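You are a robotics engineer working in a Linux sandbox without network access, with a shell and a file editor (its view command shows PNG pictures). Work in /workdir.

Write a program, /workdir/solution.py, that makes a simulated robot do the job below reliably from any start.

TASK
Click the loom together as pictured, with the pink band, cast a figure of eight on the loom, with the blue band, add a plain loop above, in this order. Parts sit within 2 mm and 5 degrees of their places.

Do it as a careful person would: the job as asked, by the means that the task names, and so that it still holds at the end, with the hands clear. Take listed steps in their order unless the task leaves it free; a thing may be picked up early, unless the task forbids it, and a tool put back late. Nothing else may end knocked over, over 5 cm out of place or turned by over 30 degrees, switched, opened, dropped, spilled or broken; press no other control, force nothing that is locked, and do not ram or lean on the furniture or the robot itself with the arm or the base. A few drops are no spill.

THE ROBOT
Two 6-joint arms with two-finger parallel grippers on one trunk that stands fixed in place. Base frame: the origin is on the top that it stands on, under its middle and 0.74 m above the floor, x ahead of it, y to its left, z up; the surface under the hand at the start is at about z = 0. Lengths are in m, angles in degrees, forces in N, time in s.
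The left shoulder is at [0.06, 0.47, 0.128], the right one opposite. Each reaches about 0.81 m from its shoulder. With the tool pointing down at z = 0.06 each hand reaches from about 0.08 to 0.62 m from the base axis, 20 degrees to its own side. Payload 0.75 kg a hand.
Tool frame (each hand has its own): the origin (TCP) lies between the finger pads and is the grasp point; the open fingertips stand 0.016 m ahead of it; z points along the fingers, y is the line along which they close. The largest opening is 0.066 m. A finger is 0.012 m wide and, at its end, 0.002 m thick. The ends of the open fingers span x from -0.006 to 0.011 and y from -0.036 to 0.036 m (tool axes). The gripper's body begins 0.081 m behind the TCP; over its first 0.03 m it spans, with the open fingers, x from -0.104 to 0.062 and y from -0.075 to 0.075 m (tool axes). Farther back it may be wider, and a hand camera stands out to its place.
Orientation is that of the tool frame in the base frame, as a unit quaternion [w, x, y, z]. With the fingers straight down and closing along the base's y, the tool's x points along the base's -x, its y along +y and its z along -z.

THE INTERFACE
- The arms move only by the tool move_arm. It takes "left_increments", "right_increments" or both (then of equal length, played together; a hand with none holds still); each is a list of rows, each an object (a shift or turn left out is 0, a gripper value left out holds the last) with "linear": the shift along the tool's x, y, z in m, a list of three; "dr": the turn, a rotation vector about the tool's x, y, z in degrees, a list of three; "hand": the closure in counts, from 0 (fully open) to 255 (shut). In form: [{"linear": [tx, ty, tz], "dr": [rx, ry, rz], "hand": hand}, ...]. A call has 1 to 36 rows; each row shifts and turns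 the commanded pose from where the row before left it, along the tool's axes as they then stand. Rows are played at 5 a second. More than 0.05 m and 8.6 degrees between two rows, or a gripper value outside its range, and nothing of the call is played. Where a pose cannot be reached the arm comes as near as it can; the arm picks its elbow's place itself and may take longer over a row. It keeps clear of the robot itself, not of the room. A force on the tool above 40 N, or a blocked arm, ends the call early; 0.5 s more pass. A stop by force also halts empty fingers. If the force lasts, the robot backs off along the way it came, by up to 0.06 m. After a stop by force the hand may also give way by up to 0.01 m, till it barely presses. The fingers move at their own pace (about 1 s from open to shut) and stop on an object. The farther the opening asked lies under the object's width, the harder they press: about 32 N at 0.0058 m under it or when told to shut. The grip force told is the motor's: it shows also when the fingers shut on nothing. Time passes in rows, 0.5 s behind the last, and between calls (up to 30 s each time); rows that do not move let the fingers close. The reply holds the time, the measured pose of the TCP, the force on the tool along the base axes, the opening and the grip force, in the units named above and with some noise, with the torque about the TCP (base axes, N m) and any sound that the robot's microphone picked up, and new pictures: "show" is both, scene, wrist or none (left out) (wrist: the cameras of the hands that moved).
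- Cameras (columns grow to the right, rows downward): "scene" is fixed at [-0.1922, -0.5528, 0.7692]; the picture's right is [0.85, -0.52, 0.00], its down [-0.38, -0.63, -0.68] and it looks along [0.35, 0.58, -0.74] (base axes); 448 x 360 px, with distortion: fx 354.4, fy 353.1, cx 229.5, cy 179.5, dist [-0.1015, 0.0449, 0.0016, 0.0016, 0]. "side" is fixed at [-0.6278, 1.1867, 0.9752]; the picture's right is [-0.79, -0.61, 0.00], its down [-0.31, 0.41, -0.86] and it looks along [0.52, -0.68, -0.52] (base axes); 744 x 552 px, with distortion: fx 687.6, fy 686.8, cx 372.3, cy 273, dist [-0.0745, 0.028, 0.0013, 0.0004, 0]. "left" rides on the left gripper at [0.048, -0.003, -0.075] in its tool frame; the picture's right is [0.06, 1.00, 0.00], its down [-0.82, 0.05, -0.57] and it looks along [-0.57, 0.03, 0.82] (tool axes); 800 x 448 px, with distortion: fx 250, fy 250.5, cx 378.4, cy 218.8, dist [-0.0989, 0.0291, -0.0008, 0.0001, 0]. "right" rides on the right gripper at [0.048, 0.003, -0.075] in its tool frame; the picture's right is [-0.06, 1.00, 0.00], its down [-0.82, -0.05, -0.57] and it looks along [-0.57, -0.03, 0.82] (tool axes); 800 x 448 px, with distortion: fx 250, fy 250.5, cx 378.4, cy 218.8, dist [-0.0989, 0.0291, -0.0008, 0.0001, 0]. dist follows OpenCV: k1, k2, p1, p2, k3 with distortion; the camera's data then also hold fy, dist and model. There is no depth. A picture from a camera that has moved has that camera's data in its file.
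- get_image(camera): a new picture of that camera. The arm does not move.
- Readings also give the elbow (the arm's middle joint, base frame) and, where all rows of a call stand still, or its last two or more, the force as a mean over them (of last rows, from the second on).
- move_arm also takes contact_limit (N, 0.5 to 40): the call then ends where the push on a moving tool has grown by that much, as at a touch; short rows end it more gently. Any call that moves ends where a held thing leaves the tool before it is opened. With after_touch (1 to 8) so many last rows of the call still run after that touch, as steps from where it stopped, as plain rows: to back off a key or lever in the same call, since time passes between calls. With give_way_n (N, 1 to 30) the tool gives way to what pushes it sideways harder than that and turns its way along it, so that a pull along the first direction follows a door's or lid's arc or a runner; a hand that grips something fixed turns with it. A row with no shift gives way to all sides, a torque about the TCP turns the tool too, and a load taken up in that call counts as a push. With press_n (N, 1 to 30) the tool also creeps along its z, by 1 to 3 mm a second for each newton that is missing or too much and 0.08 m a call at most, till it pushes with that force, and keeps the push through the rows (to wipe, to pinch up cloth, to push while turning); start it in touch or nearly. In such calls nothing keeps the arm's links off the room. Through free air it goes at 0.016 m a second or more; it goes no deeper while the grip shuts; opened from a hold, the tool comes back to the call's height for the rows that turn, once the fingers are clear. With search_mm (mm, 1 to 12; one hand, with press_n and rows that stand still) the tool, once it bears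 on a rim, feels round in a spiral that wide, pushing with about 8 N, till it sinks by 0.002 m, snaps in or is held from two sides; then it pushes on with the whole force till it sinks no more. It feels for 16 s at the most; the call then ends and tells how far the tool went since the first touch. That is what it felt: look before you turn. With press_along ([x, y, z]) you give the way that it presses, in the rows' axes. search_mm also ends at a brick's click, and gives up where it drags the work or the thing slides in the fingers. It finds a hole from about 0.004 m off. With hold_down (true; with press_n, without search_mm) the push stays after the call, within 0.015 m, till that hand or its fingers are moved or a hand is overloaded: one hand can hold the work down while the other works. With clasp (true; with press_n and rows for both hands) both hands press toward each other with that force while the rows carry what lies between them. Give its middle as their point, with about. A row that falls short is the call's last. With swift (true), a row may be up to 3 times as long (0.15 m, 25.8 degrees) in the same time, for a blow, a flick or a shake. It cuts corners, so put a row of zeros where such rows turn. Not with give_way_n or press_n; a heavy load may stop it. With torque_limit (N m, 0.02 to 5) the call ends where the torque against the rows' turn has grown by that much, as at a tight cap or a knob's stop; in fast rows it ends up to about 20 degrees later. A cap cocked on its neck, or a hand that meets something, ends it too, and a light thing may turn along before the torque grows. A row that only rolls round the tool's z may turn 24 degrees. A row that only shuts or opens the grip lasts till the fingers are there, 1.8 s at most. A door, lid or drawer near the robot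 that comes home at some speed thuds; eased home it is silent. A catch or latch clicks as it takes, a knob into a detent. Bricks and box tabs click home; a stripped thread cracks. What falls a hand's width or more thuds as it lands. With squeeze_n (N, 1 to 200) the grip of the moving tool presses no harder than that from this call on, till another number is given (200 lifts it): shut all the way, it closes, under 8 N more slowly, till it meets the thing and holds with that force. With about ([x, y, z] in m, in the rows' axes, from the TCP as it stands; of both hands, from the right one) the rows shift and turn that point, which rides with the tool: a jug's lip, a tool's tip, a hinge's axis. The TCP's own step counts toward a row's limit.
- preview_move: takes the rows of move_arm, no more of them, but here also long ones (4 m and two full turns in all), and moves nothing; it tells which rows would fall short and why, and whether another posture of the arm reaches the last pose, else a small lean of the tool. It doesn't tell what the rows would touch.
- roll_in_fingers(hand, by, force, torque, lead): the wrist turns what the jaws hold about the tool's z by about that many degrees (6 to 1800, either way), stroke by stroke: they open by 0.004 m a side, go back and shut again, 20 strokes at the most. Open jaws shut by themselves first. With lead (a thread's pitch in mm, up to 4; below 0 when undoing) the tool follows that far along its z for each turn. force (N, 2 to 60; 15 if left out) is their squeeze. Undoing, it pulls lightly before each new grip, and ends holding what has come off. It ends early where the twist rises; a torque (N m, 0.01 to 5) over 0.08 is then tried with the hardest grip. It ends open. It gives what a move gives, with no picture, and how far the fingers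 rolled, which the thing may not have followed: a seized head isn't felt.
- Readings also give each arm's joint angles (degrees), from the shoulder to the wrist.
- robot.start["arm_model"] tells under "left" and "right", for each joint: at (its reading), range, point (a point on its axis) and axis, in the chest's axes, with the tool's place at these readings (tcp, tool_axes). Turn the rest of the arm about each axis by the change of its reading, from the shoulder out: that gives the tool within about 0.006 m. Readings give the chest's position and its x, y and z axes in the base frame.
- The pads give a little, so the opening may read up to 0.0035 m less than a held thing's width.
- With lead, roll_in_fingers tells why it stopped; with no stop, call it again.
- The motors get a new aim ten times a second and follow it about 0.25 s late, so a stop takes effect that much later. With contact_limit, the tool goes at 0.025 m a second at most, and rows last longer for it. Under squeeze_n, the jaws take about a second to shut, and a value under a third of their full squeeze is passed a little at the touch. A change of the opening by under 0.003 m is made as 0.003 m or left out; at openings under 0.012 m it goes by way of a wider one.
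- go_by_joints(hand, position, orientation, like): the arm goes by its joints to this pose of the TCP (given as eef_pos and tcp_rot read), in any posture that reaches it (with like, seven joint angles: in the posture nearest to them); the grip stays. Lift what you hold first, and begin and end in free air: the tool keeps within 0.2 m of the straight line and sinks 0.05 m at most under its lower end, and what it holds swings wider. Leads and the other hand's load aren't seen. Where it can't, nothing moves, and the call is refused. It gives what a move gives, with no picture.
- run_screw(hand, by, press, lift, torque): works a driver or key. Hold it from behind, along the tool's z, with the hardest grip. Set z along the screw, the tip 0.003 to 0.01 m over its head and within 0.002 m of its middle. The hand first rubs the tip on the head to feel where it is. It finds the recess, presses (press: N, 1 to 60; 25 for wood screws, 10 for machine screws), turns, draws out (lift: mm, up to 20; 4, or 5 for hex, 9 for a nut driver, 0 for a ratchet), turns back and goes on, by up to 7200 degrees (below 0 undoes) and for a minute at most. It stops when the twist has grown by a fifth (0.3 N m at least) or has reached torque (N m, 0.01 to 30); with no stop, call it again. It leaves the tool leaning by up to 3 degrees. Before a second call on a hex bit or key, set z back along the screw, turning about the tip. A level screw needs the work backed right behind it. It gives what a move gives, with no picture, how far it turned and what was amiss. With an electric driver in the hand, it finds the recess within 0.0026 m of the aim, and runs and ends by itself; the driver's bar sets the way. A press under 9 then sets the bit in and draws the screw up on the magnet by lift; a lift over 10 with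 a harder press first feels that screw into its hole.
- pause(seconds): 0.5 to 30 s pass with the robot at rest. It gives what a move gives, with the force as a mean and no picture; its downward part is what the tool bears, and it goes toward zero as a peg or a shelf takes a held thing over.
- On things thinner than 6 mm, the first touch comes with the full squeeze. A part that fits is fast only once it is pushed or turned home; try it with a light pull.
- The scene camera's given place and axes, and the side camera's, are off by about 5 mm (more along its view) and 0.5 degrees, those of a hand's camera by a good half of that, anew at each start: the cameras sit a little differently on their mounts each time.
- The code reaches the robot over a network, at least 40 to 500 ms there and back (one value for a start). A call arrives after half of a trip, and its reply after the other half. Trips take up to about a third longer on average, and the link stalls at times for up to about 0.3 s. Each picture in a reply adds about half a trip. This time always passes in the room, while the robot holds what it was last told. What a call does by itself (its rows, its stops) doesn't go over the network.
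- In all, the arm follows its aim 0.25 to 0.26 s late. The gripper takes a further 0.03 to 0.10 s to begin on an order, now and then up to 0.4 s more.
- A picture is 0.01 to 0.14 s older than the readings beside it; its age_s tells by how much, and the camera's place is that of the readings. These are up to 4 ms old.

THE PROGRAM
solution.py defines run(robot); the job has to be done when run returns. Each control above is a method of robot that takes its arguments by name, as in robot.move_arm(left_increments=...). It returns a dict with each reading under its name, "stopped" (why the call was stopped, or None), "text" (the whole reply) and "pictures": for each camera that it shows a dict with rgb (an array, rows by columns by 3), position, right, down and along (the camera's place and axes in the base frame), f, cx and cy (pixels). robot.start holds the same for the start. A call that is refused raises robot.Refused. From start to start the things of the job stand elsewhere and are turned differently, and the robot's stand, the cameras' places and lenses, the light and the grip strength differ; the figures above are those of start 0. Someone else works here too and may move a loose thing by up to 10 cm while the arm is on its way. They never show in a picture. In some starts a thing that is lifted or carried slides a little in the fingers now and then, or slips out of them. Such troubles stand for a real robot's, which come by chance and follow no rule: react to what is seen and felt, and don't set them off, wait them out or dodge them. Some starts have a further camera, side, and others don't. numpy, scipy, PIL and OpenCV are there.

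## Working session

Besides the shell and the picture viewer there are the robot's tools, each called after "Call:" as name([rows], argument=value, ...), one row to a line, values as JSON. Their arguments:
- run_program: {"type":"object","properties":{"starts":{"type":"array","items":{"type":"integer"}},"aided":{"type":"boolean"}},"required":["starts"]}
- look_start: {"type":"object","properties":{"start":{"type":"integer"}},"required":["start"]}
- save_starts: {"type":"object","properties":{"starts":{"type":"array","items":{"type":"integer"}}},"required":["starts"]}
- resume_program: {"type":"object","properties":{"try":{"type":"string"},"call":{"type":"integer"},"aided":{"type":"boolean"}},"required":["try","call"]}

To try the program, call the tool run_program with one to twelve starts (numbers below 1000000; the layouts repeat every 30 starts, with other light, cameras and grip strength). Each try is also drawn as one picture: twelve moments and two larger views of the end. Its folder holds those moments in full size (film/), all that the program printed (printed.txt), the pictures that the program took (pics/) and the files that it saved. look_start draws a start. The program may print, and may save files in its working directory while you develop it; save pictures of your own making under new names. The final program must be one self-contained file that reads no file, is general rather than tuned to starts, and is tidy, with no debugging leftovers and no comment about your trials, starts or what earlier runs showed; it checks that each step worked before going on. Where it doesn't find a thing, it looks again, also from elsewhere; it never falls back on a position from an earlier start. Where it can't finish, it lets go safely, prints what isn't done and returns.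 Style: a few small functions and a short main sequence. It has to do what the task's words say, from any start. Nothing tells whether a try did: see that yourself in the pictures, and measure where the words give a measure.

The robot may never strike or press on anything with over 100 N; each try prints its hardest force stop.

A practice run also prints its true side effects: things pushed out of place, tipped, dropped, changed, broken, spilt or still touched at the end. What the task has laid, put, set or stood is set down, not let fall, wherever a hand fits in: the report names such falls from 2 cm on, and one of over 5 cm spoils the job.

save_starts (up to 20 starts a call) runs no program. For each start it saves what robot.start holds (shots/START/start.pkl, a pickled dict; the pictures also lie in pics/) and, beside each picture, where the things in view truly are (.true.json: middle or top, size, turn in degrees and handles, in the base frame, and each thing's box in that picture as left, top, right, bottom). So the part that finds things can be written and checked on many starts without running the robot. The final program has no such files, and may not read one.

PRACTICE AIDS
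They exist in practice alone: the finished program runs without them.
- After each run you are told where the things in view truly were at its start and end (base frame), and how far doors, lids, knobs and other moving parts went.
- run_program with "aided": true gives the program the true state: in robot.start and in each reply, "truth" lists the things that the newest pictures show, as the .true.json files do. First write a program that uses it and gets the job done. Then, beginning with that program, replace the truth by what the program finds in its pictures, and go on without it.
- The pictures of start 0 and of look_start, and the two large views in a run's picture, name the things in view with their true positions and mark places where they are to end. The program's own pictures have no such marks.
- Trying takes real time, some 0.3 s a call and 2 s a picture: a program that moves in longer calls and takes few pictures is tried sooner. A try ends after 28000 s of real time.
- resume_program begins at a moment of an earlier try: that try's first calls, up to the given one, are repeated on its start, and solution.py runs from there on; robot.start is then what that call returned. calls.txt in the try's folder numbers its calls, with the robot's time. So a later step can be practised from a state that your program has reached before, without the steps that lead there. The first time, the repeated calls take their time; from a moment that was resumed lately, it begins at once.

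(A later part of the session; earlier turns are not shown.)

```bash
cd /workdir && cat src/30_arm.py && cat src/25_parts.py | sed -n 1,197p
```

```text
# ---------------------------------------------------------------- arms

# The left arm's build; the right one is its mirror image.
SHOULDER = np.array([0.06, 0.47, 0.128])
UPPER_ARM = np.array([0.05955, 0.0, 0.3])
FOREARM, HAND = 0.3, 0.2
# Per joint: its range, the slack that friction leaves it, its stiffness, and the step under which it is left at rest.
JOINT_LOW = np.array([-170, -100, 16, -170, 8, -171])
JOINT_HIGH = np.array([170, 66, 174, 170, 121, 171])
SLACK = np.array([0.12, 0.95, 0.45, 0.12, 0.18, 0.2])
STIFFNESS = np.array([4, 6, 6, 1.5, 2.7, 1])
STILL = np.array([0.025, 0.03, 0.03, 0.05, 0.05, 0.1])
# The widest opening, the upward force that counts as a touch, and the middle of the fingers' ends.
FULL_OPEN, TOUCH = 0.066, 4.0
TIP = np.array([2.5, 0.0, 15.3]) * MM

# Outermost points of the hand behind the fingers (tool axes, mm).
HAND_HULL = np.array([[x, y, z] for x in (-25, 25) for y in (-75, 0, 75) for z in (-81, -111)]
                     + [[x, y, z] for x, z in ((-104, -100), (-80, -88), (-100, -135)) for y in (-23, 23)]
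                     + [[x, y, z] for x, z in ((62, -75), (48, -66)) for y in (-10, 10)]
                     + [[x, y, z] for x in (-35, 35) for y in (-35, 35) for z in (-150, -225)]) * MM
NOTHING = np.zeros((0, 3))


class Arm:
    """One arm: its calibrated kinematics, and motion that makes up for its joints' friction."""

    def __init__(self, robot, side):
        self.robot, self.side, self.sign = robot, side, 1 if side == 'left' else -1
        self.shoulder = SHOULDER * [1, self.sign, 1]
        self.offsets = np.zeros(6)
        self.stand = self.tweak = np.eye(4)
        self.table_tint = np.zeros(2)
        self.load, self.snapped = NOTHING, False
        self.read(robot.start)
        self.aim, self.slack = self.joints.copy(), SLACK
        self.sense, self.driven = np.zeros(6), np.zeros(6, bool)
        picture = robot.start['pictures'][side]
        camera = shift(*picture['position'])
        camera[:3, :3] = Rotation.from_matrix(np.c_[picture['right'], picture['down'], picture['along']]).as_matrix()
        self.mount = inv(self.forward(self.joints)) @ camera
        self.open_view = View(self, picture)
        self.open_view.width = FULL_OPEN

    def forward(self, q):
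        s = self.sign
        return (shift(*self.shoulder) @ turn('z', -s * q[0]) @ turn('y', q[1]) @ shift(*UPPER_ARM)
                @ turn('y', q[2] - 90) @ shift(FOREARM) @ turn('x', -s * q[3]) @ turn('y', q[4])
                @ shift(HAND) @ turn('x', -s * q[5]) @ turn('y', 90))

    def backward(self, pose):
        """Joint angles for a tool pose, elbow up; they are NaN out of reach."""
        x, y, z = pose[:3, 3] - HAND * pose[:3, 2] - self.shoulder
        out, upper = np.hypot(x, y), norm(UPPER_ARM)
        cosine = (upper ** 2 + out ** 2 + z ** 2 - FOREARM ** 2) / (2 * upper * np.hypot(out, z))
        if abs(cosine) > 1:
            return np.full(6, np.nan)
        rise = np.arctan2(z, out) + np.arccos(cosine)
        swing, lean, dip = np.degrees([np.arctan2(y, x), np.arctan2(UPPER_ARM[2], UPPER_ARM[0]) - rise,
                                       np.arctan2(upper * np.sin(rise) - z, out - upper * np.cos(rise))])
        wrist = (turn('z', swing) @ turn('y', dip)).T @ pose @ turn('y', -90)
        roll, bend, spin = np.degrees([np.arctan2(wrist[1, 0], -wrist[2, 0]), np.arccos(np.clip(wrist[0, 0], -1, 1)),
                                       np.arctan2(wrist[0, 1], wrist[0, 2])])
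        return np.array([-self.sign * swing, lean, 90 + dip - lean, -self.sign * roll, bend, -self.sign * spin])

    def read(self, reply):
        """Take in a reply; the joint readings are rounded, so the tool's position refines them."""
        self.reply = reply
        joints = np.delete(reply[self.side + '_joint angles'], 2)
        places = np.array([self.forward(joints + step)[:3, 3] for step in np.eye(7, 6, -1) * 0.1]) / MM
        slope = (places[1:] - places[0]) / 0.1
        miss = np.array(reply[self.side + '_eef_pos']) / MM - places[0]
        self.joints = joints + slope @ np.linalg.solve(slope.T @ slope + 4 * np.eye(3), miss)
        self.width = reply[self.side + '_width']
        self.force = np.array(reply.get(self.side + '_mean force', reply[self.side + '_wrist_force']))
        self.snapped |= 'snap' in reply.get('text', '')

    @property
    def pose(self):
        """Where the tool truly is."""
        return self.pose_at(self.joints)

    def pose_at(self, joints):
        return self.tweak @ self.stand @ self.forward(joints + self.offsets)

    def solve(self, pose):
        """The joint readings at which the tool truly has this pose."""
        joints = self.backward(inv(self.tweak @ self.stand) @ pose) - self.offsets
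        joints[5] = wrap(joints[5])
        return joints

    def reaches(self, pose, margin=0.0):
        joints = self.solve(pose)
        return bool(((joints > JOINT_LOW + margin) & (joints < JOINT_HIGH - margin)).all())

    def lifted(self, pose, by):
        """A pose lifted by so much, and drawn toward the middle of the arm's reach as far as that needs."""
        inward = (self.shoulder - pose[:3, 3]) * [1, 1, 0]
        inward *= np.sign(norm(inward) - 0.3) / norm(inward)
        poses = (shift(*inward * back + [0, 0, max(by, 0)]) @ pose for back in np.arange(0, 0.2, 0.005))
        return next((place for place in poses if self.reaches(place)), pose)

    def sees(self, pose, points):
        """Which of these points the camera would see well clear of the open fingers, with the tool at this pose."""
        pixels = self.open_view.project(points, pose @ self.mount)
        return sample(self.open_view.free, pixels[:, None] + [[12, 12], [12, -12], [-12, 12], [-12, -12]]).min(1) > 0.99

    def elbow(self, joints):
        """The corner of the upper arm, which swings out behind the shoulder when the hand comes near."""
        upper_arm = shift(*self.shoulder) @ turn('z', -self.sign * joints[0]) @ turn('y', joints[1])
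        return carry(upper_arm, UPPER_ARM * [0, 0, 1])

    def line_to(self, goal, stride=0.03, swing=7.0):
        """Joint angles along a straight way to the goal that starts and ends gently."""
        start, last = self.pose, self.solve(goal)
        axis = np.cross(start[:3, 2], goal[:3, 2])
        lean = axis / (norm(axis) + 1e-12) * np.degrees(np.arctan2(norm(axis), start[:3, 2] @ goal[:3, 2]))
        lean = np.r_[0, 0, 0, lean @ start[:3, :3]]
        spin = yaw_of(inv(start @ nudge(lean)) @ goal)

        def way(shares):
            joints = np.array([self.solve(shift(*t * (goal - start)[:3, 3]) @ start @ nudge(t * lean)
                                          @ turn('z', t * spin)) for t in shares])
            joints[:, 5] = np.unwrap(np.r_[self.joints[5], joints[:, 5]], period=360)[1:]
            return joints

        if np.isnan(way(np.linspace(0, 1, 9))).any():
            raise Trouble('a place is out of reach')
        spin += self.sign * (way(np.linspace(0, 1, 9))[-1, 5] - last[5])
        count = int(np.ceil(max(norm((goal - start)[:3, 3]) / stride, np.hypot(norm(lean), spin) / swing)))
        joints = way(eased(count))
        if not ((joints > JOINT_LOW - 3) & (joints < JOINT_HIGH + 3)).all():
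            raise Trouble('a way is out of reach')
        return joints

    def play(self, rows, **options):
        """Send rows to the arm, in as many calls as they need."""
        for first in range(0, len(rows), 36):
            extra = options if first + 36 >= len(rows) else {}
            self.read(self.robot.move_arm(**{self.side + '_increments': rows[first:first + 36]}, **extra))
            if self.reply['stopped']:
                self.aim = self.joints.copy()
                raise Trouble('the %s arm was stopped (%s)' % (self.side, self.reply['stopped']))
        return self.reply

    def rows_to(self, aim):
        """Rows that take the motors' aim to these joint angles."""
        step = step_between(self.forward(self.aim), self.forward(aim))
        self.aim = aim
        return rows_for(step, int(np.ceil(max(norm(step[:3]) / 48, norm(step[3:]) / 8.4, 1))))

    def may_go(self, stops):
        """Whether the robot lets the arm go through these joint angles, with their slack, past its own body."""
        stops = [self.aim, *stops] + [stops[-1] + SLACK * [0, lean, 1, 0, 0, 0] for lean in (-1, 1)]
        shares = np.linspace(0, 1, min(36 // (len(stops) - 1), 5), endpoint=False)
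        poses = [self.forward(a + share * (b - a)) for a, b in zip(stops, stops[1:]) for share in shares]
        rows = [rows_for(step_between(a, b), 1)[0] for a, b in zip(poses, poses[1:] + [self.forward(stops[-1])])]
        try:
            return 'fall short' not in self.robot.preview_move(**{self.side + '_increments': rows})['text']
        except self.robot.Refused:
            return False

    def follow(self, way, opening=None):
        """Go through joint angles, each joint's aim leading by the slack that its friction leaves."""
        rows, start, reached, sense = [], self.joints, self.joints, np.zeros(6)
        idle = np.where(self.driven, self.joints, self.aim)
        for joints in way:
            moving = abs(joints - reached) > STILL
            sense = np.where(moving, np.sign(joints - reached), sense)
            reached = np.where(moving, joints, reached)
            rows += self.rows_to(np.where(sense == 0, idle, reached + sense * self.slack))
        if opening is not None:
            rows[0]['hand'] = counts_for(opening)
        self.driven = sense != 0
        self.play(rows + [{}])
        TRACE.append((self.side, start, reached, self.joints, sense, self.sense, self.slack, self.force, len(rows)))  #DBG
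        if self.force[2] < TOUCH:
            self.learn_slack(sense, abs(reached - start), (reached - self.joints) * sense)
        self.sense = np.where(self.driven, sense, self.sense)

    def learn_slack(self, sense, travel, lag):
        """After a free move, learn from each joint's lag how wide its slack is and where its aim lies in it."""
        turned_back = (sense * self.sense < 0) & (travel < 3)
        change = turned_back * np.clip(lag - 0.15 * SLACK, -0.4, 0.4) / 4
        self.slack = np.clip(self.slack + change, SLACK / 2, 1.5 * SLACK)
        lead = np.where(sense == 0, np.clip(self.aim - self.joints, -self.slack, self.slack), sense * self.slack)
        trust = np.where((lag > 0.6 * travel) | (travel.max() > 3), 1, 0.5)
        self.aim = self.aim + trust * (self.joints + lead - self.aim)

    def move(self, goal, stride=0.03, **options):
        self.follow(self.line_to(goal, stride), **options)

    def slope(self):
        """How the tool steps (base axes; mm and degrees) for a degree of each joint."""
        steps = [step_between(self.pose, self.pose_at(self.joints + 0.1 * joint)) / 0.1 for joint in np.eye(6)]
        return np.kron(np.eye(2), self.pose[:3, :3]) @ np.transpose(steps)

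    def correction(self, goal, least):
        """The joint steps to a goal near by; shoulder and elbow rest if theirs is under least."""
        miss = np.kron(np.eye(2), self.pose[:3, :3]) @ step_between(self.pose, goal)
        slope = self.slope()
        for joint in (1, 2):
            slope[:, joint] *= abs(np.linalg.lstsq(slope, miss, rcond=1e-4)[0][joint]) > least[joint - 1]
        return np.linalg.lstsq(slope, miss, rcond=1e-4)[0]

    def settle(self, goal, across, height, tries):
        """Correct until the tool is within so many mm of the goal, across and in height, but never against a touch."""
        for _ in range(tries):
            miss = (self.pose - goal)[:3, 3] / MM
            TRACE.append(('settle', _, miss, step_between(goal, self.pose)[3:]))  #DBG
            if norm(miss[:2]) < across and abs(miss[2]) < height and norm(step_between(goal, self.pose)[3:]) < 1.2:
                break
            if self.force[2] < 2 * TOUCH:
                self.follow([self.joints + self.correction(goal, (0.3, 0.12))])

    def swung_to(self, height):
        """The joint angles with which the shoulder alone brings the tool to this height."""
        joints = self.joints.copy()
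        for _ in range(2):
            joints[1] += (height - self.pose_at(joints)[2, 3]) / MM / self.slope()[2, 1]
        return joints

    def land(self, goal, across, depth=0.0):
        """Come down onto a goal from just over it, and on by some depth, unless the tool touches something before.

        The shoulder lowers the tool only while the other joints keep it within so many mm of its line.
        """
        self.snapped = False
        for count in range(20):
            height = (self.pose - goal)[2, 3]
            if height < 0.6 * MM - depth or self.force[2] > TOUCH or self.snapped:
                break
            landing = self.pose_at(self.swung_to(goal[2, 3]))
            miss = step_between(goal, landing)
            TRACE.append(('land', count, miss, height / MM, self.force))  #DBG
            steps = self.correction(self.pose @ inv(landing) @ goal, (0, 0.2))
            if height < 0.6 * MM or norm(miss * [1, 1, 1, 0.3, 0.3, 0.6]) < across * (1 + count / 10) + height / MM / 4:
                drop = min(0.7 * (height + depth), max(height / 2, 2.5 * MM))
                steps = self.swung_to(self.pose[2, 3] - drop) - self.joints
            elif height / MM - steps[1] * self.slope()[2, 1] > 1.5:
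                steps[1] = 0
            self.follow([self.joints + steps])

    def push(self, force):
        """Bring the force on the tool toward one that is straight up and this strong."""
        torques = np.degrees(self.slope()[:3].T * MM) @ ([0, 0, force] - self.force)
        self.play(self.rows_to(self.aim - torques / STIFFNESS) + [{}] * 3)

    def relax(self):
        """Aim at where the arm is, so that it neither presses nor creeps."""
        self.play(self.rows_to(self.joints.copy()))

    def grip(self, opening, squeeze=200):
        self.play([{'hand': counts_for(opening)}] + [{}] * 2, squeeze_n=squeeze)

    def look(self):
        """A picture from this hand's camera, once the arm has come to rest."""
        view = View(self, self.play([{}], show='wrist')['pictures'][self.side])
        note_view(view)  #DBG
        return view


def rows_for(step, count):
    return [{'linear': ((nudge(step * k / count)[:3, :3].T @ step[:3]) * MM / count).tolist(),
             'dr': (step[3:] / count).tolist()} for k in range(count)]


@lru_cache
def finger_points(opening):
    """Points on the outside of both fingers, from their ends up."""
    return np.array([[x, side * (opening / MM / 2 + inner + 0.4 * up * inner), TIP[2] / MM - up]
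                     for up in range(0, 97, 6) for x in (-1.5 - 0.36 * up, 2.5, 6.5 + 0.21 * up)
                     for side in (-1, 1) for inner in (0, 0.5, 1)]) * MM


def eased(count):
    """Shares of a way of so many full steps that starts and ends gently."""
    speeds = np.r_[0.5, np.ones(count), 0.5] if count > 1 else np.ones(1)
    return np.cumsum(speeds) / speeds.sum()


def way_through(stops):
    """Joint angles in small steps through these stops."""
    lengths = np.r_[0, np.cumsum((abs(np.diff(stops, axis=0)) / [4, 4, 5, 7, 7, 7]).max(1) + 1e-6)]
    shares = eased(int(np.ceil(lengths[-1]))) * lengths[-1]
    return np.transpose([np.interp(shares, lengths, angles) for angles in np.transpose(stops)])


def counts_for(opening):
    return int(np.clip(round(255 * (1 - opening / FULL_OPEN)), 0, 255))



# ---------------------------------------------------------------- the parts as they look

def mirrored(corners):
    """Corners (mm) and their mirror images in x and y."""
    return np.concatenate([np.array(corners, float) * [x, y, 1] for x in (-1, 1) for y in (-1, 1)]) * MM


def circle(x, radius, z, count=12):
    angles = np.linspace(0, 2 * np.pi, count, endpoint=False)
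    return np.c_[x + radius * np.cos(angles), radius * np.sin(angles), np.full(count, z)] * MM


# A cross piece as convex solids: tabs, floor, box, side walls and studs.
STUD = 16.2
CROSS_SLABS = [([(21.35, 2.7), (18.6, 4.5)], 0.7), ([(14.2, 4.5), (10.6, 7)], 0.7), ([(8.3, 7)], 8.85)]
CROSS_SOLIDS = ([mirrored([(x, y, z) for x, y in corners for z in (0, top)]) for corners, top in CROSS_SLABS]
                + [mirrored([(10.6, 0.7, 0), (10.6, 0.7, 8.85)]) + [0, y * MM, 0] for y in (-6.3, 6.3)]
                + [np.r_[circle(x, 2.9, 0.7), circle(x, 2.9, 4.9), circle(x, 1.55, 7.4)] for x in (-STUD, STUD)])


def silhouette(view, pose, solids):
    """Points on the visible outline of a union of convex solids, with tangents and outward sides."""
    outlines = [solid[cv2.convexHull(np.float32(view.project(solid, pose)), returnPoints=False)[:, 0]]
                for solid in solids]
    hulls = [np.float32(view.project(corners, pose)) for corners in outlines]
    rows = []
    for corners, own in zip(outlines, hulls):
        for a, b in zip(corners, np.roll(corners, -1, 0)):
            count = int(norm(b - a) / (0.7 * MM)) + 1
            points = a + (np.arange(count)[:, None] + 0.5) / count * (b - a)
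            rows += [(point, (b - a) / norm(b - a), (point - corners.mean(0)) / MM)
                     for point, pixel in zip(points, view.project(points, pose))
                     if all(cv2.pointPolygonTest(hull, pixel, True) < 0.05 for hull in hulls if hull is not own)]
    rows = np.array(rows)
    return rows[sample(view.free, view.project(rows[:, 0], pose)[None])[0] > 0.99].transpose(1, 0, 2)


def purple(colours):
    """How purple colours are: about 0.4 to 1 on a cross piece and 0 beside it."""
    red, green, blue = np.moveaxis(colours, -1, 0)
    return (np.minimum(red, blue) - green) / (colours.max(-1) + 10)


def fit_cross(view, guess, doubt, reaches=(16, 8, 4, 2, 2)):
    """A cross piece's pose from its outline, or None."""
    def judge(colours):
        red, green, blue = np.moveaxis(colours, -1, 0)
        return ((red + blue) / 2 - green) / 60, purple(colours) > 0.2, purple(colours) < 0.12

    camera, _, count = fit_camera(view, inv(guess) @ view.pose, np.eye(4), doubt, reaches,
                                  lambda pose: silhouette(view, pose, CROSS_SOLIDS), judge)
    view.count = count  #DBG
    return view.pose @ inv(camera) if count > 40 else None


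def painted(view, pose, solids):
    """The pixels that convex solids cover."""
    mask = np.zeros(view.picture.shape[:2], np.uint8)
    for solid in solids:
        cv2.fillConvexPoly(mask, cv2.convexHull(np.int32(view.project(carry(pose, solid)).round())), 1)
    return mask > 0


def purple_patches(view, known):
    """Labels of the purple patches in a picture, and -1 round the cross pieces at these known poses."""
    colour = purple(cv2.blur(view.rgb, (3, 3)))
    mask = ndimage.binary_closing(ndimage.binary_propagation(colour > 0.25, mask=colour > 0.1), np.ones((3, 3)))
    taken = painted(view, np.eye(4), [carry(pose, mirrored([(24, 10, -2), (24, 10, 12)]))
                                      for pose in known if carry(inv(view.pose), pose[:3, 3])[2] > 0.04])
    return np.where(taken, -1, ndimage.label(ndimage.binary_fill_holes(mask & ~taken))[0])


def spot_crosses(view, patches, height):
    """Level frames in the middles of the cross pieces that a picture shows whole, were they at this height."""
    inside = ndimage.binary_erosion(view.free, iterations=2)
    places = []
    for rows, columns in ndimage.value_indices(np.maximum(patches, 0), ignore_value=0).values():
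        if 40 < len(rows) < 12000 and inside[rows, columns].all():
            spots = view.on_plane(np.c_[columns, rows], height)[:, :2]
            spread, axes = np.linalg.eigh(np.cov(spots.T))
            if 8 * MM < np.sqrt(spread[1]) < 15 * MM and 2 * MM < np.sqrt(abs(spread[0])) < 8 * MM:
                places.append(flat(*spots.mean(0), np.degrees(np.arctan2(axes[1, 1], axes[0, 1])), height))
    return places


# A peg bar as upright cylinders (mm): place along it, radius, bottom and top.
PEGS, PEG_TOP, BORE = np.arange(-50, 51, 20), 23.0, 3.0
BAR_CYLINDERS = np.array([(x, 4.4, 1.5 * (abs(x) == 30), 8.5) for x in range(-50, 51, 10)]
                         + [(x, *size) for x in PEGS for size in ((2.6, 8.5, 21), (3.3, 21, PEG_TOP))])
ON_ITS_SIDE = shift(0, 11.5 * MM, 4.5 * MM) @ turn('x', 92)


def bar_edges(eye):
    """Points and tangents of the edges that a bar shows to an eye in its frame; those seen through it are left out."""
    rows = []
    for x, radius, bottom, top in BAR_CYLINDERS:
        rims = [(radius, bottom), (radius, top)] + [(BORE, bottom), (BORE, top)] * (x not in PEGS)
        rows += [(point, np.cross([0, 0, 1], point - [x * MM, 0, 0]))
                 for size, z in rims for point in circle(x, size, z, 24) if z < 20 or point[0] / MM < x + 1]
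        across = np.cross([0, 0, 1], eye - [x * MM, 0, 0])
        rows += [(np.array([x, 0, z]) * MM + side * radius * MM * across / norm(across), [0, 0, MM])
                 for side in (-1, 1) for z in np.arange(bottom + 0.5, top)]
    points, tangents = np.transpose(rows, (1, 0, 2))
    toward = (eye - points) / norm(eye - points, axis=1)[:, None]
    rays = points[:, None] / MM + np.arange(0.5, 30)[:, None] * toward[:, None]
    seen = np.ones(len(points), bool)
    for x, radius, bottom, top in BAR_CYLINDERS:
        off = np.hypot(rays[..., 0] - x, rays[..., 1])
        in_wall = (off < radius - 0.1) & (off > (BORE + 0.1) * (x not in PEGS))
        seen &= ~(in_wall & (rays[..., 2] > bottom) & (rays[..., 2] < top)).any(1)
    return np.array([points[seen], tangents[seen]])


def edge_match(view, pose, edges, steps, blur=0.9):
    """How well the picture's grain runs along a model's edges (0 to 1), for each of these steps from its pose."""
    points, tangents = edges[:, ::int(blur / 0.5)]
    along = view.project(carry(pose, points + 0.05 * tangents)) - view.project(carry(pose, points))
    right, down = (along / norm(along, axis=1, keepdims=True)).T
    steps = np.asarray(steps) * UNITS
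    moved = points @ Rotation.from_rotvec(steps[:, 3:]).as_matrix().transpose(0, 2, 1) + steps[:, None, :3]
    grain = np.dstack([cv2.GaussianBlur(view.grain, (0, 0), blur), view.free])
    found = sample(grain, view.project(moved, inv(pose) @ view.pose))
    match = found[..., 0] * (down ** 2 - right ** 2) - found[..., 1] * 2 * right * down
    return match.sum(1) / np.maximum(found[..., 2].sum(1), 0.4 * len(points))


def peg_contrast(view, pose):
    """How much more fine detail a picture shows on a bar's pegs than between them (up to 1)."""
    stems = np.array([[[x + aside, 0, z] for aside in (-2, 0, 2) for z in np.linspace(13, PEG_TOP, 9)] for x in PEGS])
    pixels = [view.project(carry(pose, (stems + [off, 0, 0]) * MM)) for off in (0, -10, 10)]
    seen = np.min([sample(view.free, places).mean(1) for places in pixels], 0)
    on, before, behind = (sample(view.sparkle, places).mean(1) @ seen for places in pixels)
    between = (before + behind) / 2
    return (on - between) / (on + between + 0.1 * max(seen.sum(), 2))


def fit_bar(views, guess, doubt, span=60):
    """How much a bar stands out near a guess, and the pose at which its edges lie best on those of these pictures.

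    As its barrels look alike, it is also tried shifted along itself by up to span mm.
    """
    def match(pose, steps, blur=0.9):
        return np.mean([edge_match(view, pose, own, steps, blur) for view, own in zip(views, edges)], 0)

    edges = [bar_edges(inv(guess)[:3] @ view.pose[:, 3]) for view in views]
    random, doubt = np.random.default_rng(0), np.asarray(doubt, float)
    steps = random.normal(size=(3000, 6)) * doubt
    for blur, spread in ((1.6, 0.8), (1.2, 0.4), (0.9, 0.2), (0.9, 0.1), (0.9, 0)):
        best = steps[np.argsort(0.002 * ((steps / doubt) ** 2).sum(1) - match(guess, steps, blur))[:20]]
        scatter = np.minimum(spread * np.r_[1, 1, 1, 5, 1, 1], doubt / 2)
        steps = np.r_[best, np.repeat(best, 12, 0) + random.normal(size=(240, 6)) * scatter]
    pose = guess @ nudge(best[0])
    shifts = np.arange(-span, span + 1, 10)
    here, *beside = (match(pose, np.outer(shifts + off, np.eye(6)[0])) for off in (0, -5, 5))
    pegs = 0.22 * np.mean([[peg_contrast(view, pose @ shift(along * MM)) for along in shifts] for view in views], 0)
    best = np.argmax(here + pegs)
    return (here - np.mean(beside, 0) + pegs)[best], pose @ shift(shifts[best] * MM)


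def gap_ahead(view, pose):
    """How much better the nearest peg's top, a ring with a gap, fits a bar at this pose than one turned round.

    A gap that opens toward the bar's end shows more plainly, so more is asked of it.  NaN if the peg is out of view.
    """
    def likeness(way, along, aside):
        pixels = view.project(carry(pose, (disc * [way, 1, 1] + [peg + along, aside, PEG_TOP]) * MM))[None]
        seen = sample(view.free, pixels)[0] > 0.99
        return np.corrcoef(-sample(blue, pixels)[0, seen], ring[seen])[0, 1] if seen.mean() > 0.6 else np.nan

    disc = np.array([(x, y, 0) for x, y in product(np.arange(-4, 4.1, 0.25), repeat=2) if np.hypot(x, y) < 4.2])
    bearings = np.degrees(abs(np.arctan2(disc[:, 1], disc[:, 0])))
    ring = np.exp(-((norm(disc, axis=1) - 3.2) / 0.6) ** 2) * np.clip((bearings - 47.5) / 15, 0, 1)
    peg, blue = PEGS[-1] * np.sign((inv(pose) @ view.pose)[0, 3]), np.float32(view.tints()[0])
    offs = list(product((-0.5, 0, 0.5), (-0.4, 0, 0.4)))
    ahead, behind = (np.max([likeness(way, *off) for off in offs]) for way in (1, -1))
    return ahead - behind - 0.09 * np.sign(peg)


def spot_combs(detail, known, step):
    """Scores, cells and yaws of comb shapes in a map of fine detail; known marks the cells that count."""
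    ticks = np.arange(-0.066, 0.0661, step) / MM
    cells = np.stack(np.meshgrid(ticks, ticks, [0.0], indexing='ij'), -1)[:, :, 0]
    best, yaws = np.zeros(detail.shape), np.zeros(detail.shape)
    for yaw in range(0, 360, 4):
        along, across, _ = np.moveaxis(carry(turn('z', -yaw), cells), -1, 0)
        barrels = (abs(along) < 54.5) & (abs(across - 7) < 4.5)
        pegs = (abs(along) < 54.5) & (abs(along % 20 - 10) < 3.3) & (abs(across + 5) < 7)
        around = (abs(along) < 63) & (abs(across) < 18) & ~ndimage.binary_dilation(barrels | pegs)
        barrels, pegs, around = (cv2.filter2D(np.float32(detail * known), -1, np.float32(mask / mask.sum()))
                                 for mask in (barrels, pegs, around))
        score = np.sqrt(np.maximum(barrels - around, 0) * np.maximum(pegs - around, 0))
        yaws[score > best] = yaw
        best = np.maximum(best, score)
    peaks = np.argwhere((best == ndimage.maximum_filter(best, int(0.03 / step))) & (best > 0.02))
    return sorted(((best[i, j], (i, j), yaws[i, j]) for i, j in peaks), reverse=True)
```

```bash
cd /workdir && cat dev/m26.py; cat tools/build.py; ls; ls runs 2>/dev/null | tail -30; cat /tmp/lastrun.sh; cat src/70_main.py
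```

```text
def run(robot):
    first = robot.start
    pics = {'right': robot.get_image(camera='right')['pictures']['right']}
    robot.start = dict(first, pictures=pics)
    arm = Arm(robot, 'right')
    def tell(what):
        o = robot.get_image(camera='right')
        c = [[v for k, v in t.items() if k.startswith(('mid', 'size'))] for t in o['truth'] if 'cross' in str(t) and '0.235' in str(t)]
        print(what, arm.pose[:3, 3] / MM, arm.joints, arm.force, [l for l in arm.reply['text'].split('\n') if 'heard' in l], c)
    tell('start')
    for _ in range(2):
        arm.push(arm.force[2] / 2 + 1.5); tell('eased')
    arm.grip(0.026); tell('open')
    arm.move(shift(z=0.02) @ arm.pose, stride=0.012); tell('up')
import sys,glob,re,base64,zlib
# build.py final | build.py dev [mainfile] [checkpoint.pkl]
mode=sys.argv[1]
parts=sorted(glob.glob('/workdir/src/*.py'))
main=sys.argv[2] if len(sys.argv)>2 and sys.argv[2]!='-' else None
s=''.join(open(p).read() for p in parts)
if mode=='final':
    s=''.join(l for l in s.splitlines(True) if '#DBG' not in l)
    s=re.sub(r'\n{4,}','\n\n\n',s).rstrip()+'\n'
else:
    if main: s+='\n'+open(main).read()
    s+=open('/workdir/dev/hooks.py').read()
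    if len(sys.argv)>3:
        s+="\nSTATE=%r\nBASE_CALL=%d\n"%(base64.b64encode(zlib.compress(open(sys.argv[3],'rb').read())).decode(),int(re.findall(r'ck_(\d+)',sys.argv[3])[0]))
    else: s+="\nSTATE=None\nBASE_CALL=0\n"
import dis,builtins
code=compile(s,'solution.py','exec'); G={}; exec(code,G)
def walk(c):
    for i in dis.get_instructions(c):
        if i.opname=='LOAD_GLOBAL' and i.argval not in G and not hasattr(builtins,i.argval) and i.argval!='SPY': print('UNDEFINED',i.argval,c.co_name)
    for k in c.co_consts:
        if hasattr(k,'co_code'): walk(k)
walk(code)
open('/workdir/solution.py' if mode!='lib' else '/workdir/tools/lib.py','w').write(s)
dev
pics
runs
shots
solution.py
src
src_bak1
src_bak10
src_bak11
src_bak12
src_bak2
src_bak3
src_bak4
src_bak5
src_bak6
src_bak7
src_bak8
src_bak9
start0
tools
v
070_start120
071_start128
072_start128
073_start128
074_start120
075_start102
076_start130
076_start131
076_start132
076_start133
076_start134
076_start135
076_start136
076_start137
076_start138
076_start139
077_start140
077_start141
077_start142
077_start143
077_start144
077_start145
077_start146
077_start147
077_start148
077_start149
078_start142
079_start142
080_start142
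081_start142
d=$(ls -d /workdir/runs/* | tail -1); b=$(basename $d); r=${b%%_*}; s=${b##*start}
ns=$(ls $d/pics | grep left.png | sort -n | tail -${1:-12} | cut -d_ -f1 | tr '\n' ',' | sed 's/,$//'); python /tmp/pick.py ${2:-3.6} ${3:-6} $r/$s:$ns


# ---------------------------------------------------------------- the job

JOB = ([('cross piece %d' % (n + 1), fill_seat, Cross, flat(0, y, 0, SEAT)) for n, y in enumerate(SEATS)]
       + [('peg bar %d' % (n + 1), fill_seat, Bar, flat(x, y, -90, SEAT))
          for n, (x, y) in enumerate(((ROW, 0.06), (ROW, -0.06), (-ROW, 0.06), (-ROW, -0.06)))]
       + [('the pink figure of eight', cast, PINK), ('the blue loop', cast, BLUE)])


def run(robot):
    scene, left = Scene(robot), list(JOB)
    try:
        survey = scene.prepare()
        for kind in (Cross, Bar):
            if STATE: left = left[scene.done:]; break  #DBG
            search(scene, kind, scene.board @ kind.rests[0], survey)
        say('found', [(p.name[0], p.middle * 1e3) for p in scene.loose])  #DBG
        while left:
            scene.done = len(JOB) - len(left); checkpoint(scene, 'before ' + left[0][0])  #DBG
            _, step, *details = left[0]
            step(scene, *details)
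            left.pop(0)
    except (Trouble, robot.Refused) as trouble:
        print('Stopped, as %s. Not done: %s.' % (trouble, ', '.join(name for name, *_ in left)))
    for arm in scene.arms[::-1]:
        with suppress(Trouble, robot.Refused):
            if len(arm.load):
                empty_hand(scene, arm)
            scene.park(arm)
```

```bash
cd /workdir && sed -n 192,212p runs/077_start142/calls.txt | cut -c1-400; ls runs/077_start142 | head; cat runs/081_start142/printed.txt | cut -c1-500 | head -30; grep -n "class Cross" -A60 src/40_scene.py | head -130
```

```text
192 330.7 s move_arm
193 331.8 s move_arm
194 333.2 s move_arm
195 334.6 s move_arm
196 336.0 s move_arm
197 337.5 s move_arm
198 338.9 s move_arm
199 340.3 s move_arm
200 341.8 s move_arm
201 343.2 s move_arm
202 344.6 s move_arm
203 346.0 s move_arm
204 347.4 s move_arm
205 349.3 s move_arm
206 350.3 s move_arm
207 351.1 s move_arm
208 351.4 s preview_move
209 351.5 s preview_move
210 351.8 s preview_move
211 355.6 s move_arm
212 357.4 s move_arm
calls.txt
film
film.png
pics
printed.txt
solution.py
[[0.2439, 0.0534, 0.0367], [70.4, 49.7, 0.0, 48.0, 0.8, 85.1, 69.0], [-1.38, -3.92, 11.17], [-1.2, -3.3, 11.2], [0.13, -0.01, 0.05], 0.0129] False
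```

```bash
cd /workdir && cat src/40_scene.py
```

```text
# ---------------------------------------------------------------- the table

MAP_STEP = 0.002
MAP_X, MAP_Y = np.arange(-0.24, 0.6, MAP_STEP), np.arange(-0.7, 0.7, MAP_STEP)
MAP = np.stack(np.meshgrid(MAP_X, MAP_Y, [0.0], indexing='ij'), -1)[:, :, 0]
# The robot's own feet, shoulders and mast, as upright cylinders: x, y to both sides, radius, height.
FIXTURES = [(0.06, 0.47, 0.105, 0.04), (-0.08, 0.47, 0.09, 0.09), (0.06, 0.47, 0.06, 0.2),
            (0.0, 0.0, 0.057, 0.085), (-0.025, 0.0, 0.03, 1.0), (-0.065, 0.0, 0.03, 1.0), (-0.105, 0.0, 0.03, 1.0)]
# From the board's middle: the free table to each side, the band stand ahead, and the seats along the board.
TABLE_HALF, STAND = 0.68, 0.11
SEATS = (0.09, 0.03, -0.03, -0.09)
# The board, its seats and the band stand, as boxes: the place from the board's middle, and a top corner (mm).
FITTINGS = ([(0, 0, (43, 141, 12)), (0, 0, (12, 163, 6))] + [(0, y, (25, 10, 14)) for y in SEATS]
            + [(STAND, 0, corner) for corner in ((14, 52, 15), (13, 73, 6), (3, 36, 25))])
# For the left hand: where it waits, where it turns on long ways, and from where it looks the table over (x, y, tilt).
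PARK, HUB = (0.27, 0.47, 0.24), (0.24, 0.25, 0.18)
SURVEY = [(0.3, 0.4, -15), (0.3, 0.14, -15), (0.24, 0.3, 0), (0.2, 0.14, 0), (0.08, 0.2, 0), (-0.03, 0.22, 10)]


def mapped(views, measure, height=0.0, cells=MAP):
    """For each cell of the table map, the mean of measure(view) over the views that show it, the nearest first."""
    total, weights = np.zeros(cells.shape[:2]), np.full(cells.shape[:2], 1e-9)
    for view in views:
        pixels = view.project(cells + [0, 0, height])
        weight = sample(view.free, pixels) / norm(cells - view.pose[:3, 3], axis=-1) ** 4
        total += weight * sample(np.float32(measure(view)), pixels)
        weights += weight
    return total / weights


def shows_table(view):
    colours = cv2.blur(view.rgb, (3, 3))
    blue, magenta = view.tints(colours)
    return (abs(blue) < 0.075) & (abs(magenta) < 0.05) & (colours.mean(-1) > 60)


def shows_board(view):
    colours = cv2.blur(view.rgb, (3, 3))
    blue, magenta = view.tints(colours)
    return (blue > 0.3) & (abs(magenta) < 0.15) & (colours.mean(-1) > 55)


def on_map(values, points):
    return ndimage.map_coordinates(values, ((points[:, :2] - MAP[0, 0, :2]) / MAP_STEP).T, order=0, mode='nearest')


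def enter_solid(heights, corners):
    """Enter the solid between these corners in a map of heights."""
    cells = np.int32(((corners[:, 1::-1] - MAP[0, 0, 1::-1]) / MAP_STEP).round())
    inside = cv2.fillConvexPoly(np.zeros(heights.shape, np.uint8), cv2.convexHull(cells), 1) > 0
    heights[inside] = np.maximum(heights[inside], corners[:, 2].max())


def open_table(views):
    """The cells of the map where these pictures show bare table, or small things on it."""
    return ndimage.minimum_filter(ndimage.maximum_filter(mapped(views, shows_table) > 0.7, 21), 21)


def upright_at(place, arm):
    """The tool pointing down at a place on this arm's side."""
    return shift(*np.multiply(place, [1, arm.sign, 1])) @ DOWN


class Scene:
    """What is known of the table: the board's pose, bare places and how high things stand."""

    def __init__(self, robot):
        self.robot = robot
        self.arms = [Arm(robot, 'left'), Arm(robot, 'right')]
        self.board = self.casting = None
        self.fixed = self.heights = np.zeros(MAP.shape[:2])
        self.table = np.zeros(MAP.shape[:2], bool)
        self.loose, self.seated, self.failed = [], [], []
        self.sides = -0.62, 0.62

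    def travel(self, arm, goal, **options):
        """Take the hand through free air by the lowest way that clears everything, taking new aim near its end."""
        if not arm.reaches(goal, -1):
            raise Trouble('a place is out of reach')
        last = arm.solve(goal)
        hub = np.r_[arm.solve(upright_at(HUB, arm))[:5], (arm.joints[5] + last[5]) / 2]
        routes = [[last]]
        for middle, height in product(([], [hub]), (0.055, 0.07, 0.085, 0.105, 0.13, 0.18)):
            up, down = (arm.solve(arm.lifted(pose, height - pose[2, 3])) for pose in (arm.pose, goal))
            routes.append([up, *middle, down, last])
        hull = np.r_[HAND_HULL, finger_points(arm.width), finger_points(options.get('opening', 0)), arm.load]
        heights = ndimage.maximum_filter(self.heights, 15)

        def cost(route):
            way = way_through([arm.joints, *route])
            beside, above = (np.array([self.clearance(arm, joints, hull, tops) for joints in way]) / MM
                             for tops in (heights, self.heights))
            risk = (np.clip(20 - beside, 0, 30) ** 2 + 10 * np.clip(-above, 0, 30) ** 2).sum()
            return risk + len(way) + 0.5 * max(arm.pose_at(joints)[2, 3] for joints in way) / MM

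        routes.sort(key=cost)
        way = way_through([arm.joints, *next(filter(arm.may_go, routes), routes[0])])
        TRACE.append(('travel', SPY.n, [round(self.clearance(arm, joints, hull, heights) / MM) for joints in way], round(max(arm.pose_at(joints)[2, 3] for joints in way) / MM)))  #DBG
        if len(way) > 7:
            arm.follow(way_through([arm.joints, *way[:-4]]), **options)
            way, options = way_through([arm.joints, *way[-4:]]), {}
        arm.follow(way, **options)
        TRACE.append(('arrived', SPY.n, (arm.pose - goal)[:3, 3] / MM))  #DBG
        if norm((arm.pose - goal)[:3, 3]) > 0.025:
            raise Trouble('the %s arm did not get where it should' % arm.side)

    def park(self, arm):
        """Take an arm out of the way; tells whether it had to move."""
        arm.tweak = np.eye(4)
        away = norm((arm.pose - upright_at(PARK, arm))[:3, 3]) > 0.03
        if away:
            self.travel(arm, upright_at(PARK, arm))
        return away

    def make_way(self, arm):
        return self.park(self.arms[arm.sign > 0])

    def survey(self, arm):
        """Pictures of this arm's half of the table."""
        views = []
        for x, y, tilt in SURVEY:
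            self.travel(arm, flat(x, y * arm.sign, 0, 0.21) @ turn('y', tilt) @ DOWN, opening=FULL_OPEN)
            views.append(arm.look())
        return views

    def map_heights(self, views):
        """Map what does not move; behind any wide edge past the band stand, something is taken to rise like a card."""
        def shows_flat(view):
            return ndimage.minimum_filter(shows_table(view), 3) | (purple(view.rgb) > 0.1)

        ahead, aside, _ = np.moveaxis(carry(inv(self.board), MAP), -1, 0)
        edges = mapped(views, shows_flat) < 0.6
        behind = np.maximum.accumulate(edges & (ahead > STAND + 0.04 * (abs(aside) < 0.1)) | (ahead > 0.25))
        hidden = ndimage.binary_opening(ndimage.maximum_filter(behind, (1, 9)), np.ones((1, 90)))
        ramp = np.minimum(2 * np.cumsum(hidden, 0) * MAP_STEP + 0.012 * hidden, 0.27)
        self.fixed = ndimage.maximum_filter(ramp, (3, 29))
        self.sides = [side * max(TABLE_HALF + side * self.board[1, 3], 0.62) for side in (-1, 1)]
        outside = (MAP_Y < max(self.sides[0], MAP_Y[1])) | (MAP_Y > min(self.sides[1], MAP_Y[-2]))
        self.fixed[-1] = self.fixed[:, outside] = 1
        self.table = open_table(views)
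        for x, y, corner in FITTINGS:
            enter_solid(self.fixed, carry(self.board @ shift(x, y), mirrored([corner])))
        for x, y, radius, top in FIXTURES:
            self.fixed[np.hypot(MAP[..., 0] - x, abs(MAP[..., 1]) - y) < radius] = top
        self.map_parts()

    def map_parts(self, without=None):
        self.heights = self.fixed.copy()
        for part in self.loose + self.seated:
            if part is not without:
                enter_solid(self.heights, carry(part.pose, part.hull))

    def parts(self, kind):
        return [part for part in self.loose + self.seated if isinstance(part, kind)]

    def near_board(self, points):
        """Whether a part with its middle at these points could lie on the board, or lean on it."""
        return (abs(carry(inv(self.board), points)[..., :2]) < BOARD_HALF + 0.04).all(-1)

    def height_at(self, points):
        return on_map(self.heights, points)

    def clearance(self, arm, joints, hull=HAND_HULL, heights=None):
        """By how much the hand clears everything on the table, and the elbow the table's sides."""
        points, elbow = carry(arm.pose_at(joints), hull), arm.elbow(joints)[1]
        below = on_map(self.heights if heights is None else heights, points)
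        return min((points[:, 2] - below).min(), elbow - self.sides[0], self.sides[1] - elbow)

    def allows(self, arm, pose, room=0.012, margin=3.0):
        """Whether the hand can take a pose, unless things went wrong there twice."""
        failures = sum(norm((pose - place)[:3] * [0.1, 0.1, 0.1, 1]) < 0.05
                       for hand, place in self.failed if hand is arm)
        return failures < 2 and arm.reaches(pose, margin) and self.clearance(arm, arm.solve(pose)) > room

    def permits(self, arm, poses):
        """Whether the robot's own guard lets the tool take these poses, one after the other."""
        approach = [upright_at(HUB, arm), arm.lifted(poses[0], 0.13 - poses[0][2, 3])]
        stops = [arm.solve(pose) for pose in approach + poses]
        return arm.may_go(stops) or self.make_way(arm) and arm.may_go(stops)

    def viewpoint(self, arm, eyes, sights):
        """A pose of the tool with its camera at one of these places, from which it sees all these points."""
        def will_do(pose):
            return (arm.sees(pose, sights).all() and self.allows(arm, pose, 0.035, 4)
                    and self.clearance(arm, arm.solve(pose), finger_points(FULL_OPEN)) > 0.025)

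        def candidates():
            for eye, tilt in product(eyes, (0, 20, -20, 40)):
                poses = [flat(*eye[:2], yaw, eye[2]) @ turn('y', tilt) @ DOWN @ shift(*-arm.mount[:3, 3])
                         for yaw in range(0, 360, 20)]
                yield from sorted(filter(will_do, poses), key=lambda pose: norm(arm.solve(pose) - arm.joints))[:1]

        for pose in islice(candidates(), 6):
            if self.permits(arm, [pose]):
                return pose
        raise Trouble('a place cannot be looked at')

    def views_across(self, place, distance, corner, first=None):
        """Slanting pictures of a level rectangle (corner in mm) from both its sides, by any hand that can take them."""
        top, views = 25 * self.near_board(place[:3, 3]), []
        sights = carry(place, mirrored([(*corner, 0), (0, 0, 0), (0, corner[1], top), (corner[0] / 2, corner[1], top)]))
        for side in (1, -1):
            eyes = [carry(place @ turn('z', yaw) @ turn('x', side * slant), [0, 0, distance * far])
                    for slant, far in ((45, 1), (35, 1.2), (20, 1.2)) for yaw in (0, 25, -25)]
            for arm in sorted(self.arms, key=lambda arm: norm(arm.shoulder - place[:3, 3]) * (arm is not first)):
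                with suppress(Trouble):
                    pose = self.viewpoint(arm, eyes, sights)
                    self.make_way(arm)
                    self.travel(arm, pose, opening=FULL_OPEN)
                    views.append(arm.look())
                    break
        return views

    def find_board(self, views):
        """A first guess of the board's pose: the blue-grey patch of its size."""
        blue = mapped(views, shows_board, BOARD_TOP) > 0.4
        labels, count = ndimage.label(ndimage.binary_opening(ndimage.binary_closing(blue, iterations=4), iterations=6))
        guesses = []
        for label in range(1, count + 1):
            centre, size, angle = cv2.minAreaRect(np.float32(MAP[labels == label][:, :2] / MM))
            miss = norm(np.sort(size) * MM - 2 * BOARD_HALF)
            guesses.append((miss, *np.array(centre) * MM, wrap(2 * (angle + 90 * (size[0] > size[1]))) / 2))
        if not guesses or min(guesses)[0] > 0.12:
            return None
        return flat(*min(guesses)[1:])

    def board_views(self, arm, count=8):
        """Pictures of the board from postures that differ as much as they can."""
        poses = [self.board @ flat(0, aside * arm.sign, yaw, height) @ turn('y', tilt) @ DOWN @ shift(-back)
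                 for aside in (0.03, 0.1, 0.17, 0.24) for yaw in range(0, 360, 45)
                 for tilt, height, back in ((0, 0.07, 0.02), (0, 0.13, 0.03), (30, 0.09, 0.03), (-20, 0.09, 0.0))]
        poses = [pose for pose in poses if self.allows(arm, pose, 0.04, 6)]
        rim = carry(self.board, [[*BOARD_HALF * [x, y], 0] for x in (-1, 1) for y in (-1, -0.5, 0, 0.5, 1)])
        poses = [pose for pose in poses if arm.sees(pose, rim).sum() > 6]
        joints = np.array([arm.solve(pose) for pose in poses]).reshape(-1, 6)
        if len(poses) < 4:
            raise Trouble('the board cannot be seen from enough sides')
        chosen = [int(abs(joints[:, 5]).argmin())]
        while len(chosen) < min(count, len(poses)):
            apart = norm((joints[:, None] - joints[chosen]) * [2, 1, 1, 1, 1, 0.4], axis=-1)
            chosen.append(int(apart.min(1).argmax()))
        views = []
        for index in sorted(chosen, key=lambda i: joints[i, 5]):
            self.travel(arm, poses[index])
            views.append(arm.look())
        return views

    def calibrate(self, views):
        """Fit joint offsets, camera mounts and the board's pose to pictures of the board and of the fingers."""
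        mounts, board = [arm.mount for arm in self.arms], self.board
        doubt = np.r_[np.tile([2.5] * 6 + [2, 3, 4, 0.3, 0.3, 0.3] + [4, 2, 0.7, 0.2, 0.25, 0.01], 2), 30, 30, 10]

        def adopt(x):
            for arm, mount, part in zip(self.arms, mounts, (x[:18], x[18:36])):
                arm.offsets, arm.mount = part[:6], mount @ nudge(part[6:12])
                arm.stand = shift(*arm.shoulder) @ nudge(part[12:]) @ shift(*-arm.shoulder)
            self.board = board @ nudge([x[36], x[37], 0, 0, 0, x[38]])

        def camera(view):
            return inv(self.board) @ view.arm.pose_at(view.joints) @ view.arm.mount

        def weigh(information, noise):
            return np.linalg.cholesky(inv(inv(information + 1e-6 * np.eye(6)) + np.diag(np.square(noise)))).T

        def misses(x):
            adopt(x)
            return np.concatenate([x / doubt] + [weight @ step_between(seen, view.arm.mount if own else camera(view))
                                                 for view, own, seen, weight in sights])

        fingers = []
        for view in views:
            seen, information, count = fit_fingers(view, view.arm.mount)
            if count > 50:
                fingers.append((view, True, seen, weigh(information, [0.6] * 3 + [0.1] * 3)))
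        x = np.zeros(39)
        for spread, reaches in ((15, (60, 35, 20, 10, 5, 3)), (5, (20, 10, 5, 3)), (2, (8, 4, 3))):
            sights = list(fingers)
            for view in views:
                seen, information, count = fit_board(view, camera(view), [spread] * 3 + [spread / 3] * 3, reaches)
                if count > 60:
                    sights.append((view, False, seen, weigh(information, [0.3] * 3 + [0.09] * 3)))
            x = least_squares(misses, x, loss='soft_l1', max_nfev=12, x_scale=doubt).x
            adopt(x)
            cost = norm(misses(x)) ** 2 / 2  #DBG
        for view in views:
            view.pose = self.board @ camera(view)
        note_calibration(self, sights, views); say('calib', len(fingers), len(sights) - len(fingers), round(cost))  #DBG

    def prepare(self):
        """Look the table over and calibrate both arms; gives the pictures of the table."""
        views = []
        for arm in self.arms:
            self.park(arm)
        for arm in self.arms:
            own = self.survey(arm)
            arm.table_tint = np.median(np.concatenate(
                [np.reshape([tint[:150:4, 200:600:4] for tint in view.tints()], (2, -1)) for view in own], 1), 1)
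            views += own
            self.park(arm)
        self.board = self.find_board(views)
        if self.board is None:
            raise Trouble('the loom board was not found')
        self.map_heights(views)
        close = []
        for arm in self.arms:
            close += self.board_views(arm)
            self.park(arm)
        self.calibrate(views + close)
        self.map_heights(views)
        return views
```

```bash
cd /workdir && for r in 078 079 080 081; do echo == $r; cat runs/${r}_start142/printed.txt | cut -c1-600; tail -25 runs/${r}_start142/solution.py | cut -c1-220; done
```

```text
== 078
n force: [-0.69, -0.83, 24.44] | right_wrist_torque: [0.0, 0.13, 0.06] | right_width: 0.0129 | right_finger_force: 32.9 | right_joint angles: [70.3, 49.4, 0.0, 48.6, 0.9, 84.6, 69.1] | right_elbow: [0.1499, -0.2189, 0.278] | right joints allow a turn about the tool's z of: [100.0, -240.0] | chest position: [0.0001, -0.0001, 0.1279] | chest axes: [[1.0, 0.0, 0.0002], [0.0, 1.0, 0.0], [-0.0002, 0.0, 1.0]] | heard: snap
CRASH KeyError('middle')
cpu 0 calls 2 t 0
def restore(robot):
    import zlib
    st = pickle.loads(zlib.decompress(base64.b64decode(STATE)))
    sc = Scene.__new__(Scene); sc.robot = robot; sc.__dict__.update(unpack(st['rest'])); sc.arms = []
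    for d in st['arms']:
        a = Arm.__new__(Arm); a.__dict__.update(d); [a.__dict__.setdefault(*kv) for kv in (('driven', np.ones(6, bool)), ('sense', np.zeros(6)), ('slack', SLACK), ('snapped', False), ('load', NOTHING))]; a.robot = robot;
    sc.casting = None; sc.map_parts(); sc.__dict__.setdefault('failed', []); sc.__dict__.setdefault('done', len(sc.seated))
    return sc
_run = globals().get("run")
def run(robot):
    global SPY
    SPY = Spy(robot); t0 = time.process_time()
    if STATE:
        g = globals(); cls = Scene
        def make(r):
            g['Scene'] = cls; sc = restore(r); cls.prepare = lambda s: []; return sc
        if not globals().get('OWN_RESTORE'): g['Scene'] = make
    try: _run(SPY)
    except BaseException as e: say(traceback.format_exc()); print('CRASH', repr(e)[:150])
    vs = [dict({k: x for k, x in v.__dict__.items() if k not in ('picture', 'arm', 'free', 'last', 'grain', 'sparkle') and not k.startswith('_')}, arm=arm_state(v.arm)) for v in VIEWS]
    pickle.dump(dict(trace=TRACE, views=vs, calls=CALLS, extra=EXTRA, truth=TRUTH), open('log.pkl', 'wb'))
    print('cpu %.0f calls %d t %.0f' % (time.process_time() - t0, SPY.n, SPY.t))

STATE=None
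BASE_CALL=0
== 079
start [243.9   53.29  36.7 ] [70.31 49.39 48.59  0.9  84.59 69.1 ] [-0.69 -0.83 24.44] ['heard: snap'] [[[0.014, 0.043, 0.009]], [[0.014, 0.043, 0.009]]]
eased [243.91  53.42  36.69] [70.32 49.59 48.21  0.91 84.92 69.  ] [-3.4  -8.31 14.33] [] [[[0.014, 0.043, 0.009]], [[0.014, 0.043, 0.009]]]
eased [243.91  53.42  36.67] [70.31 49.65 48.1   0.91 85.02 69.  ] [-1.33 -4.35 12.46] [] [[[0.014, 0.043, 0.009]], [[0.014, 0.043, 0.009]]]
open [243.71  49.43  35.28] [70.3  49.86 48.01  0.6  86.13 69.  ] [ -3.36 -12.55  12.96] [] [[[0.014, 0.043, 0.009]], [[0.014, 0.043, 0.009]]]
up [243.09  48.09  36.08] [70.28 51.05 45.67  0.69 88.79 69.1 ] [-1.3 -4.5 -2.4] [] [[[0.014, 0.043, 0.009]], [[0.014, 0.043, 0.009]]]
cpu 0 calls 10 t 350
def restore(robot):
    import zlib
    st = pickle.loads(zlib.decompress(base64.b64decode(STATE)))
    sc = Scene.__new__(Scene); sc.robot = robot; sc.__dict__.update(unpack(st['rest'])); sc.arms = []
    for d in st['arms']:
        a = Arm.__new__(Arm); a.__dict__.update(d); [a.__dict__.setdefault(*kv) for kv in (('driven', np.ones(6, bool)), ('sense', np.zeros(6)), ('slack', SLACK), ('snapped', False), ('load', NOTHING))]; a.robot = robot;
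    sc.casting = None; sc.map_parts(); sc.__dict__.setdefault('failed', []); sc.__dict__.setdefault('done', len(sc.seated))
    return sc
_run = globals().get("run")
def run(robot):
    global SPY
    SPY = Spy(robot); t0 = time.process_time()
    if STATE:
        g = globals(); cls = Scene
        def make(r):
            g['Scene'] = cls; sc = restore(r); cls.prepare = lambda s: []; return sc
        if not globals().get('OWN_RESTORE'): g['Scene'] = make
    try: _run(SPY)
    except BaseException as e: say(traceback.format_exc()); print('CRASH', repr(e)[:150])
    vs = [dict({k: x for k, x in v.__dict__.items() if k not in ('picture', 'arm', 'free', 'last', 'grain', 'sparkle') and not k.startswith('_')}, arm=arm_state(v.arm)) for v in VIEWS]
    pickle.dump(dict(trace=TRACE, views=vs, calls=CALLS, extra=EXTRA, truth=TRUTH), open('log.pkl', 'wb'))
    print('cpu %.0f calls %d t %.0f' % (time.process_time() - t0, SPY.n, SPY.t))

STATE=None
BASE_CALL=0
== 080
[[0.2437, 0.0492, 0.0351], [70.3, 50.0, 0.0, 47.9, 0.6, 86.3, 69.0], [-3.25, -11.96, 11.78], [-4.1, -13.8, 11.1], [0.17, -0.03, 0.03], 0.0244] False
def run(robot):
    s = robot.start
    print([s.get('right_' + k) for k in ('eef_pos', 'joint angles', 'mean force', 'wrist_force', 'wrist_torque', 'width')], 'heard' in s['text'] and s['text'][-30:])
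== 081
[[0.2439, 0.0534, 0.0367], [70.4, 49.7, 0.0, 48.0, 0.8, 85.1, 69.0], [-1.38, -3.92, 11.17], [-1.2, -3.3, 11.2], [0.13, -0.01, 0.05], 0.0129] False
def run(robot):
    s = robot.start
    print([s.get('right_' + k) for k in ('eef_pos', 'joint angles', 'mean force', 'wrist_force', 'wrist_torque', 'width')], 'heard' in s['text'] and s['text'][-30:])
```

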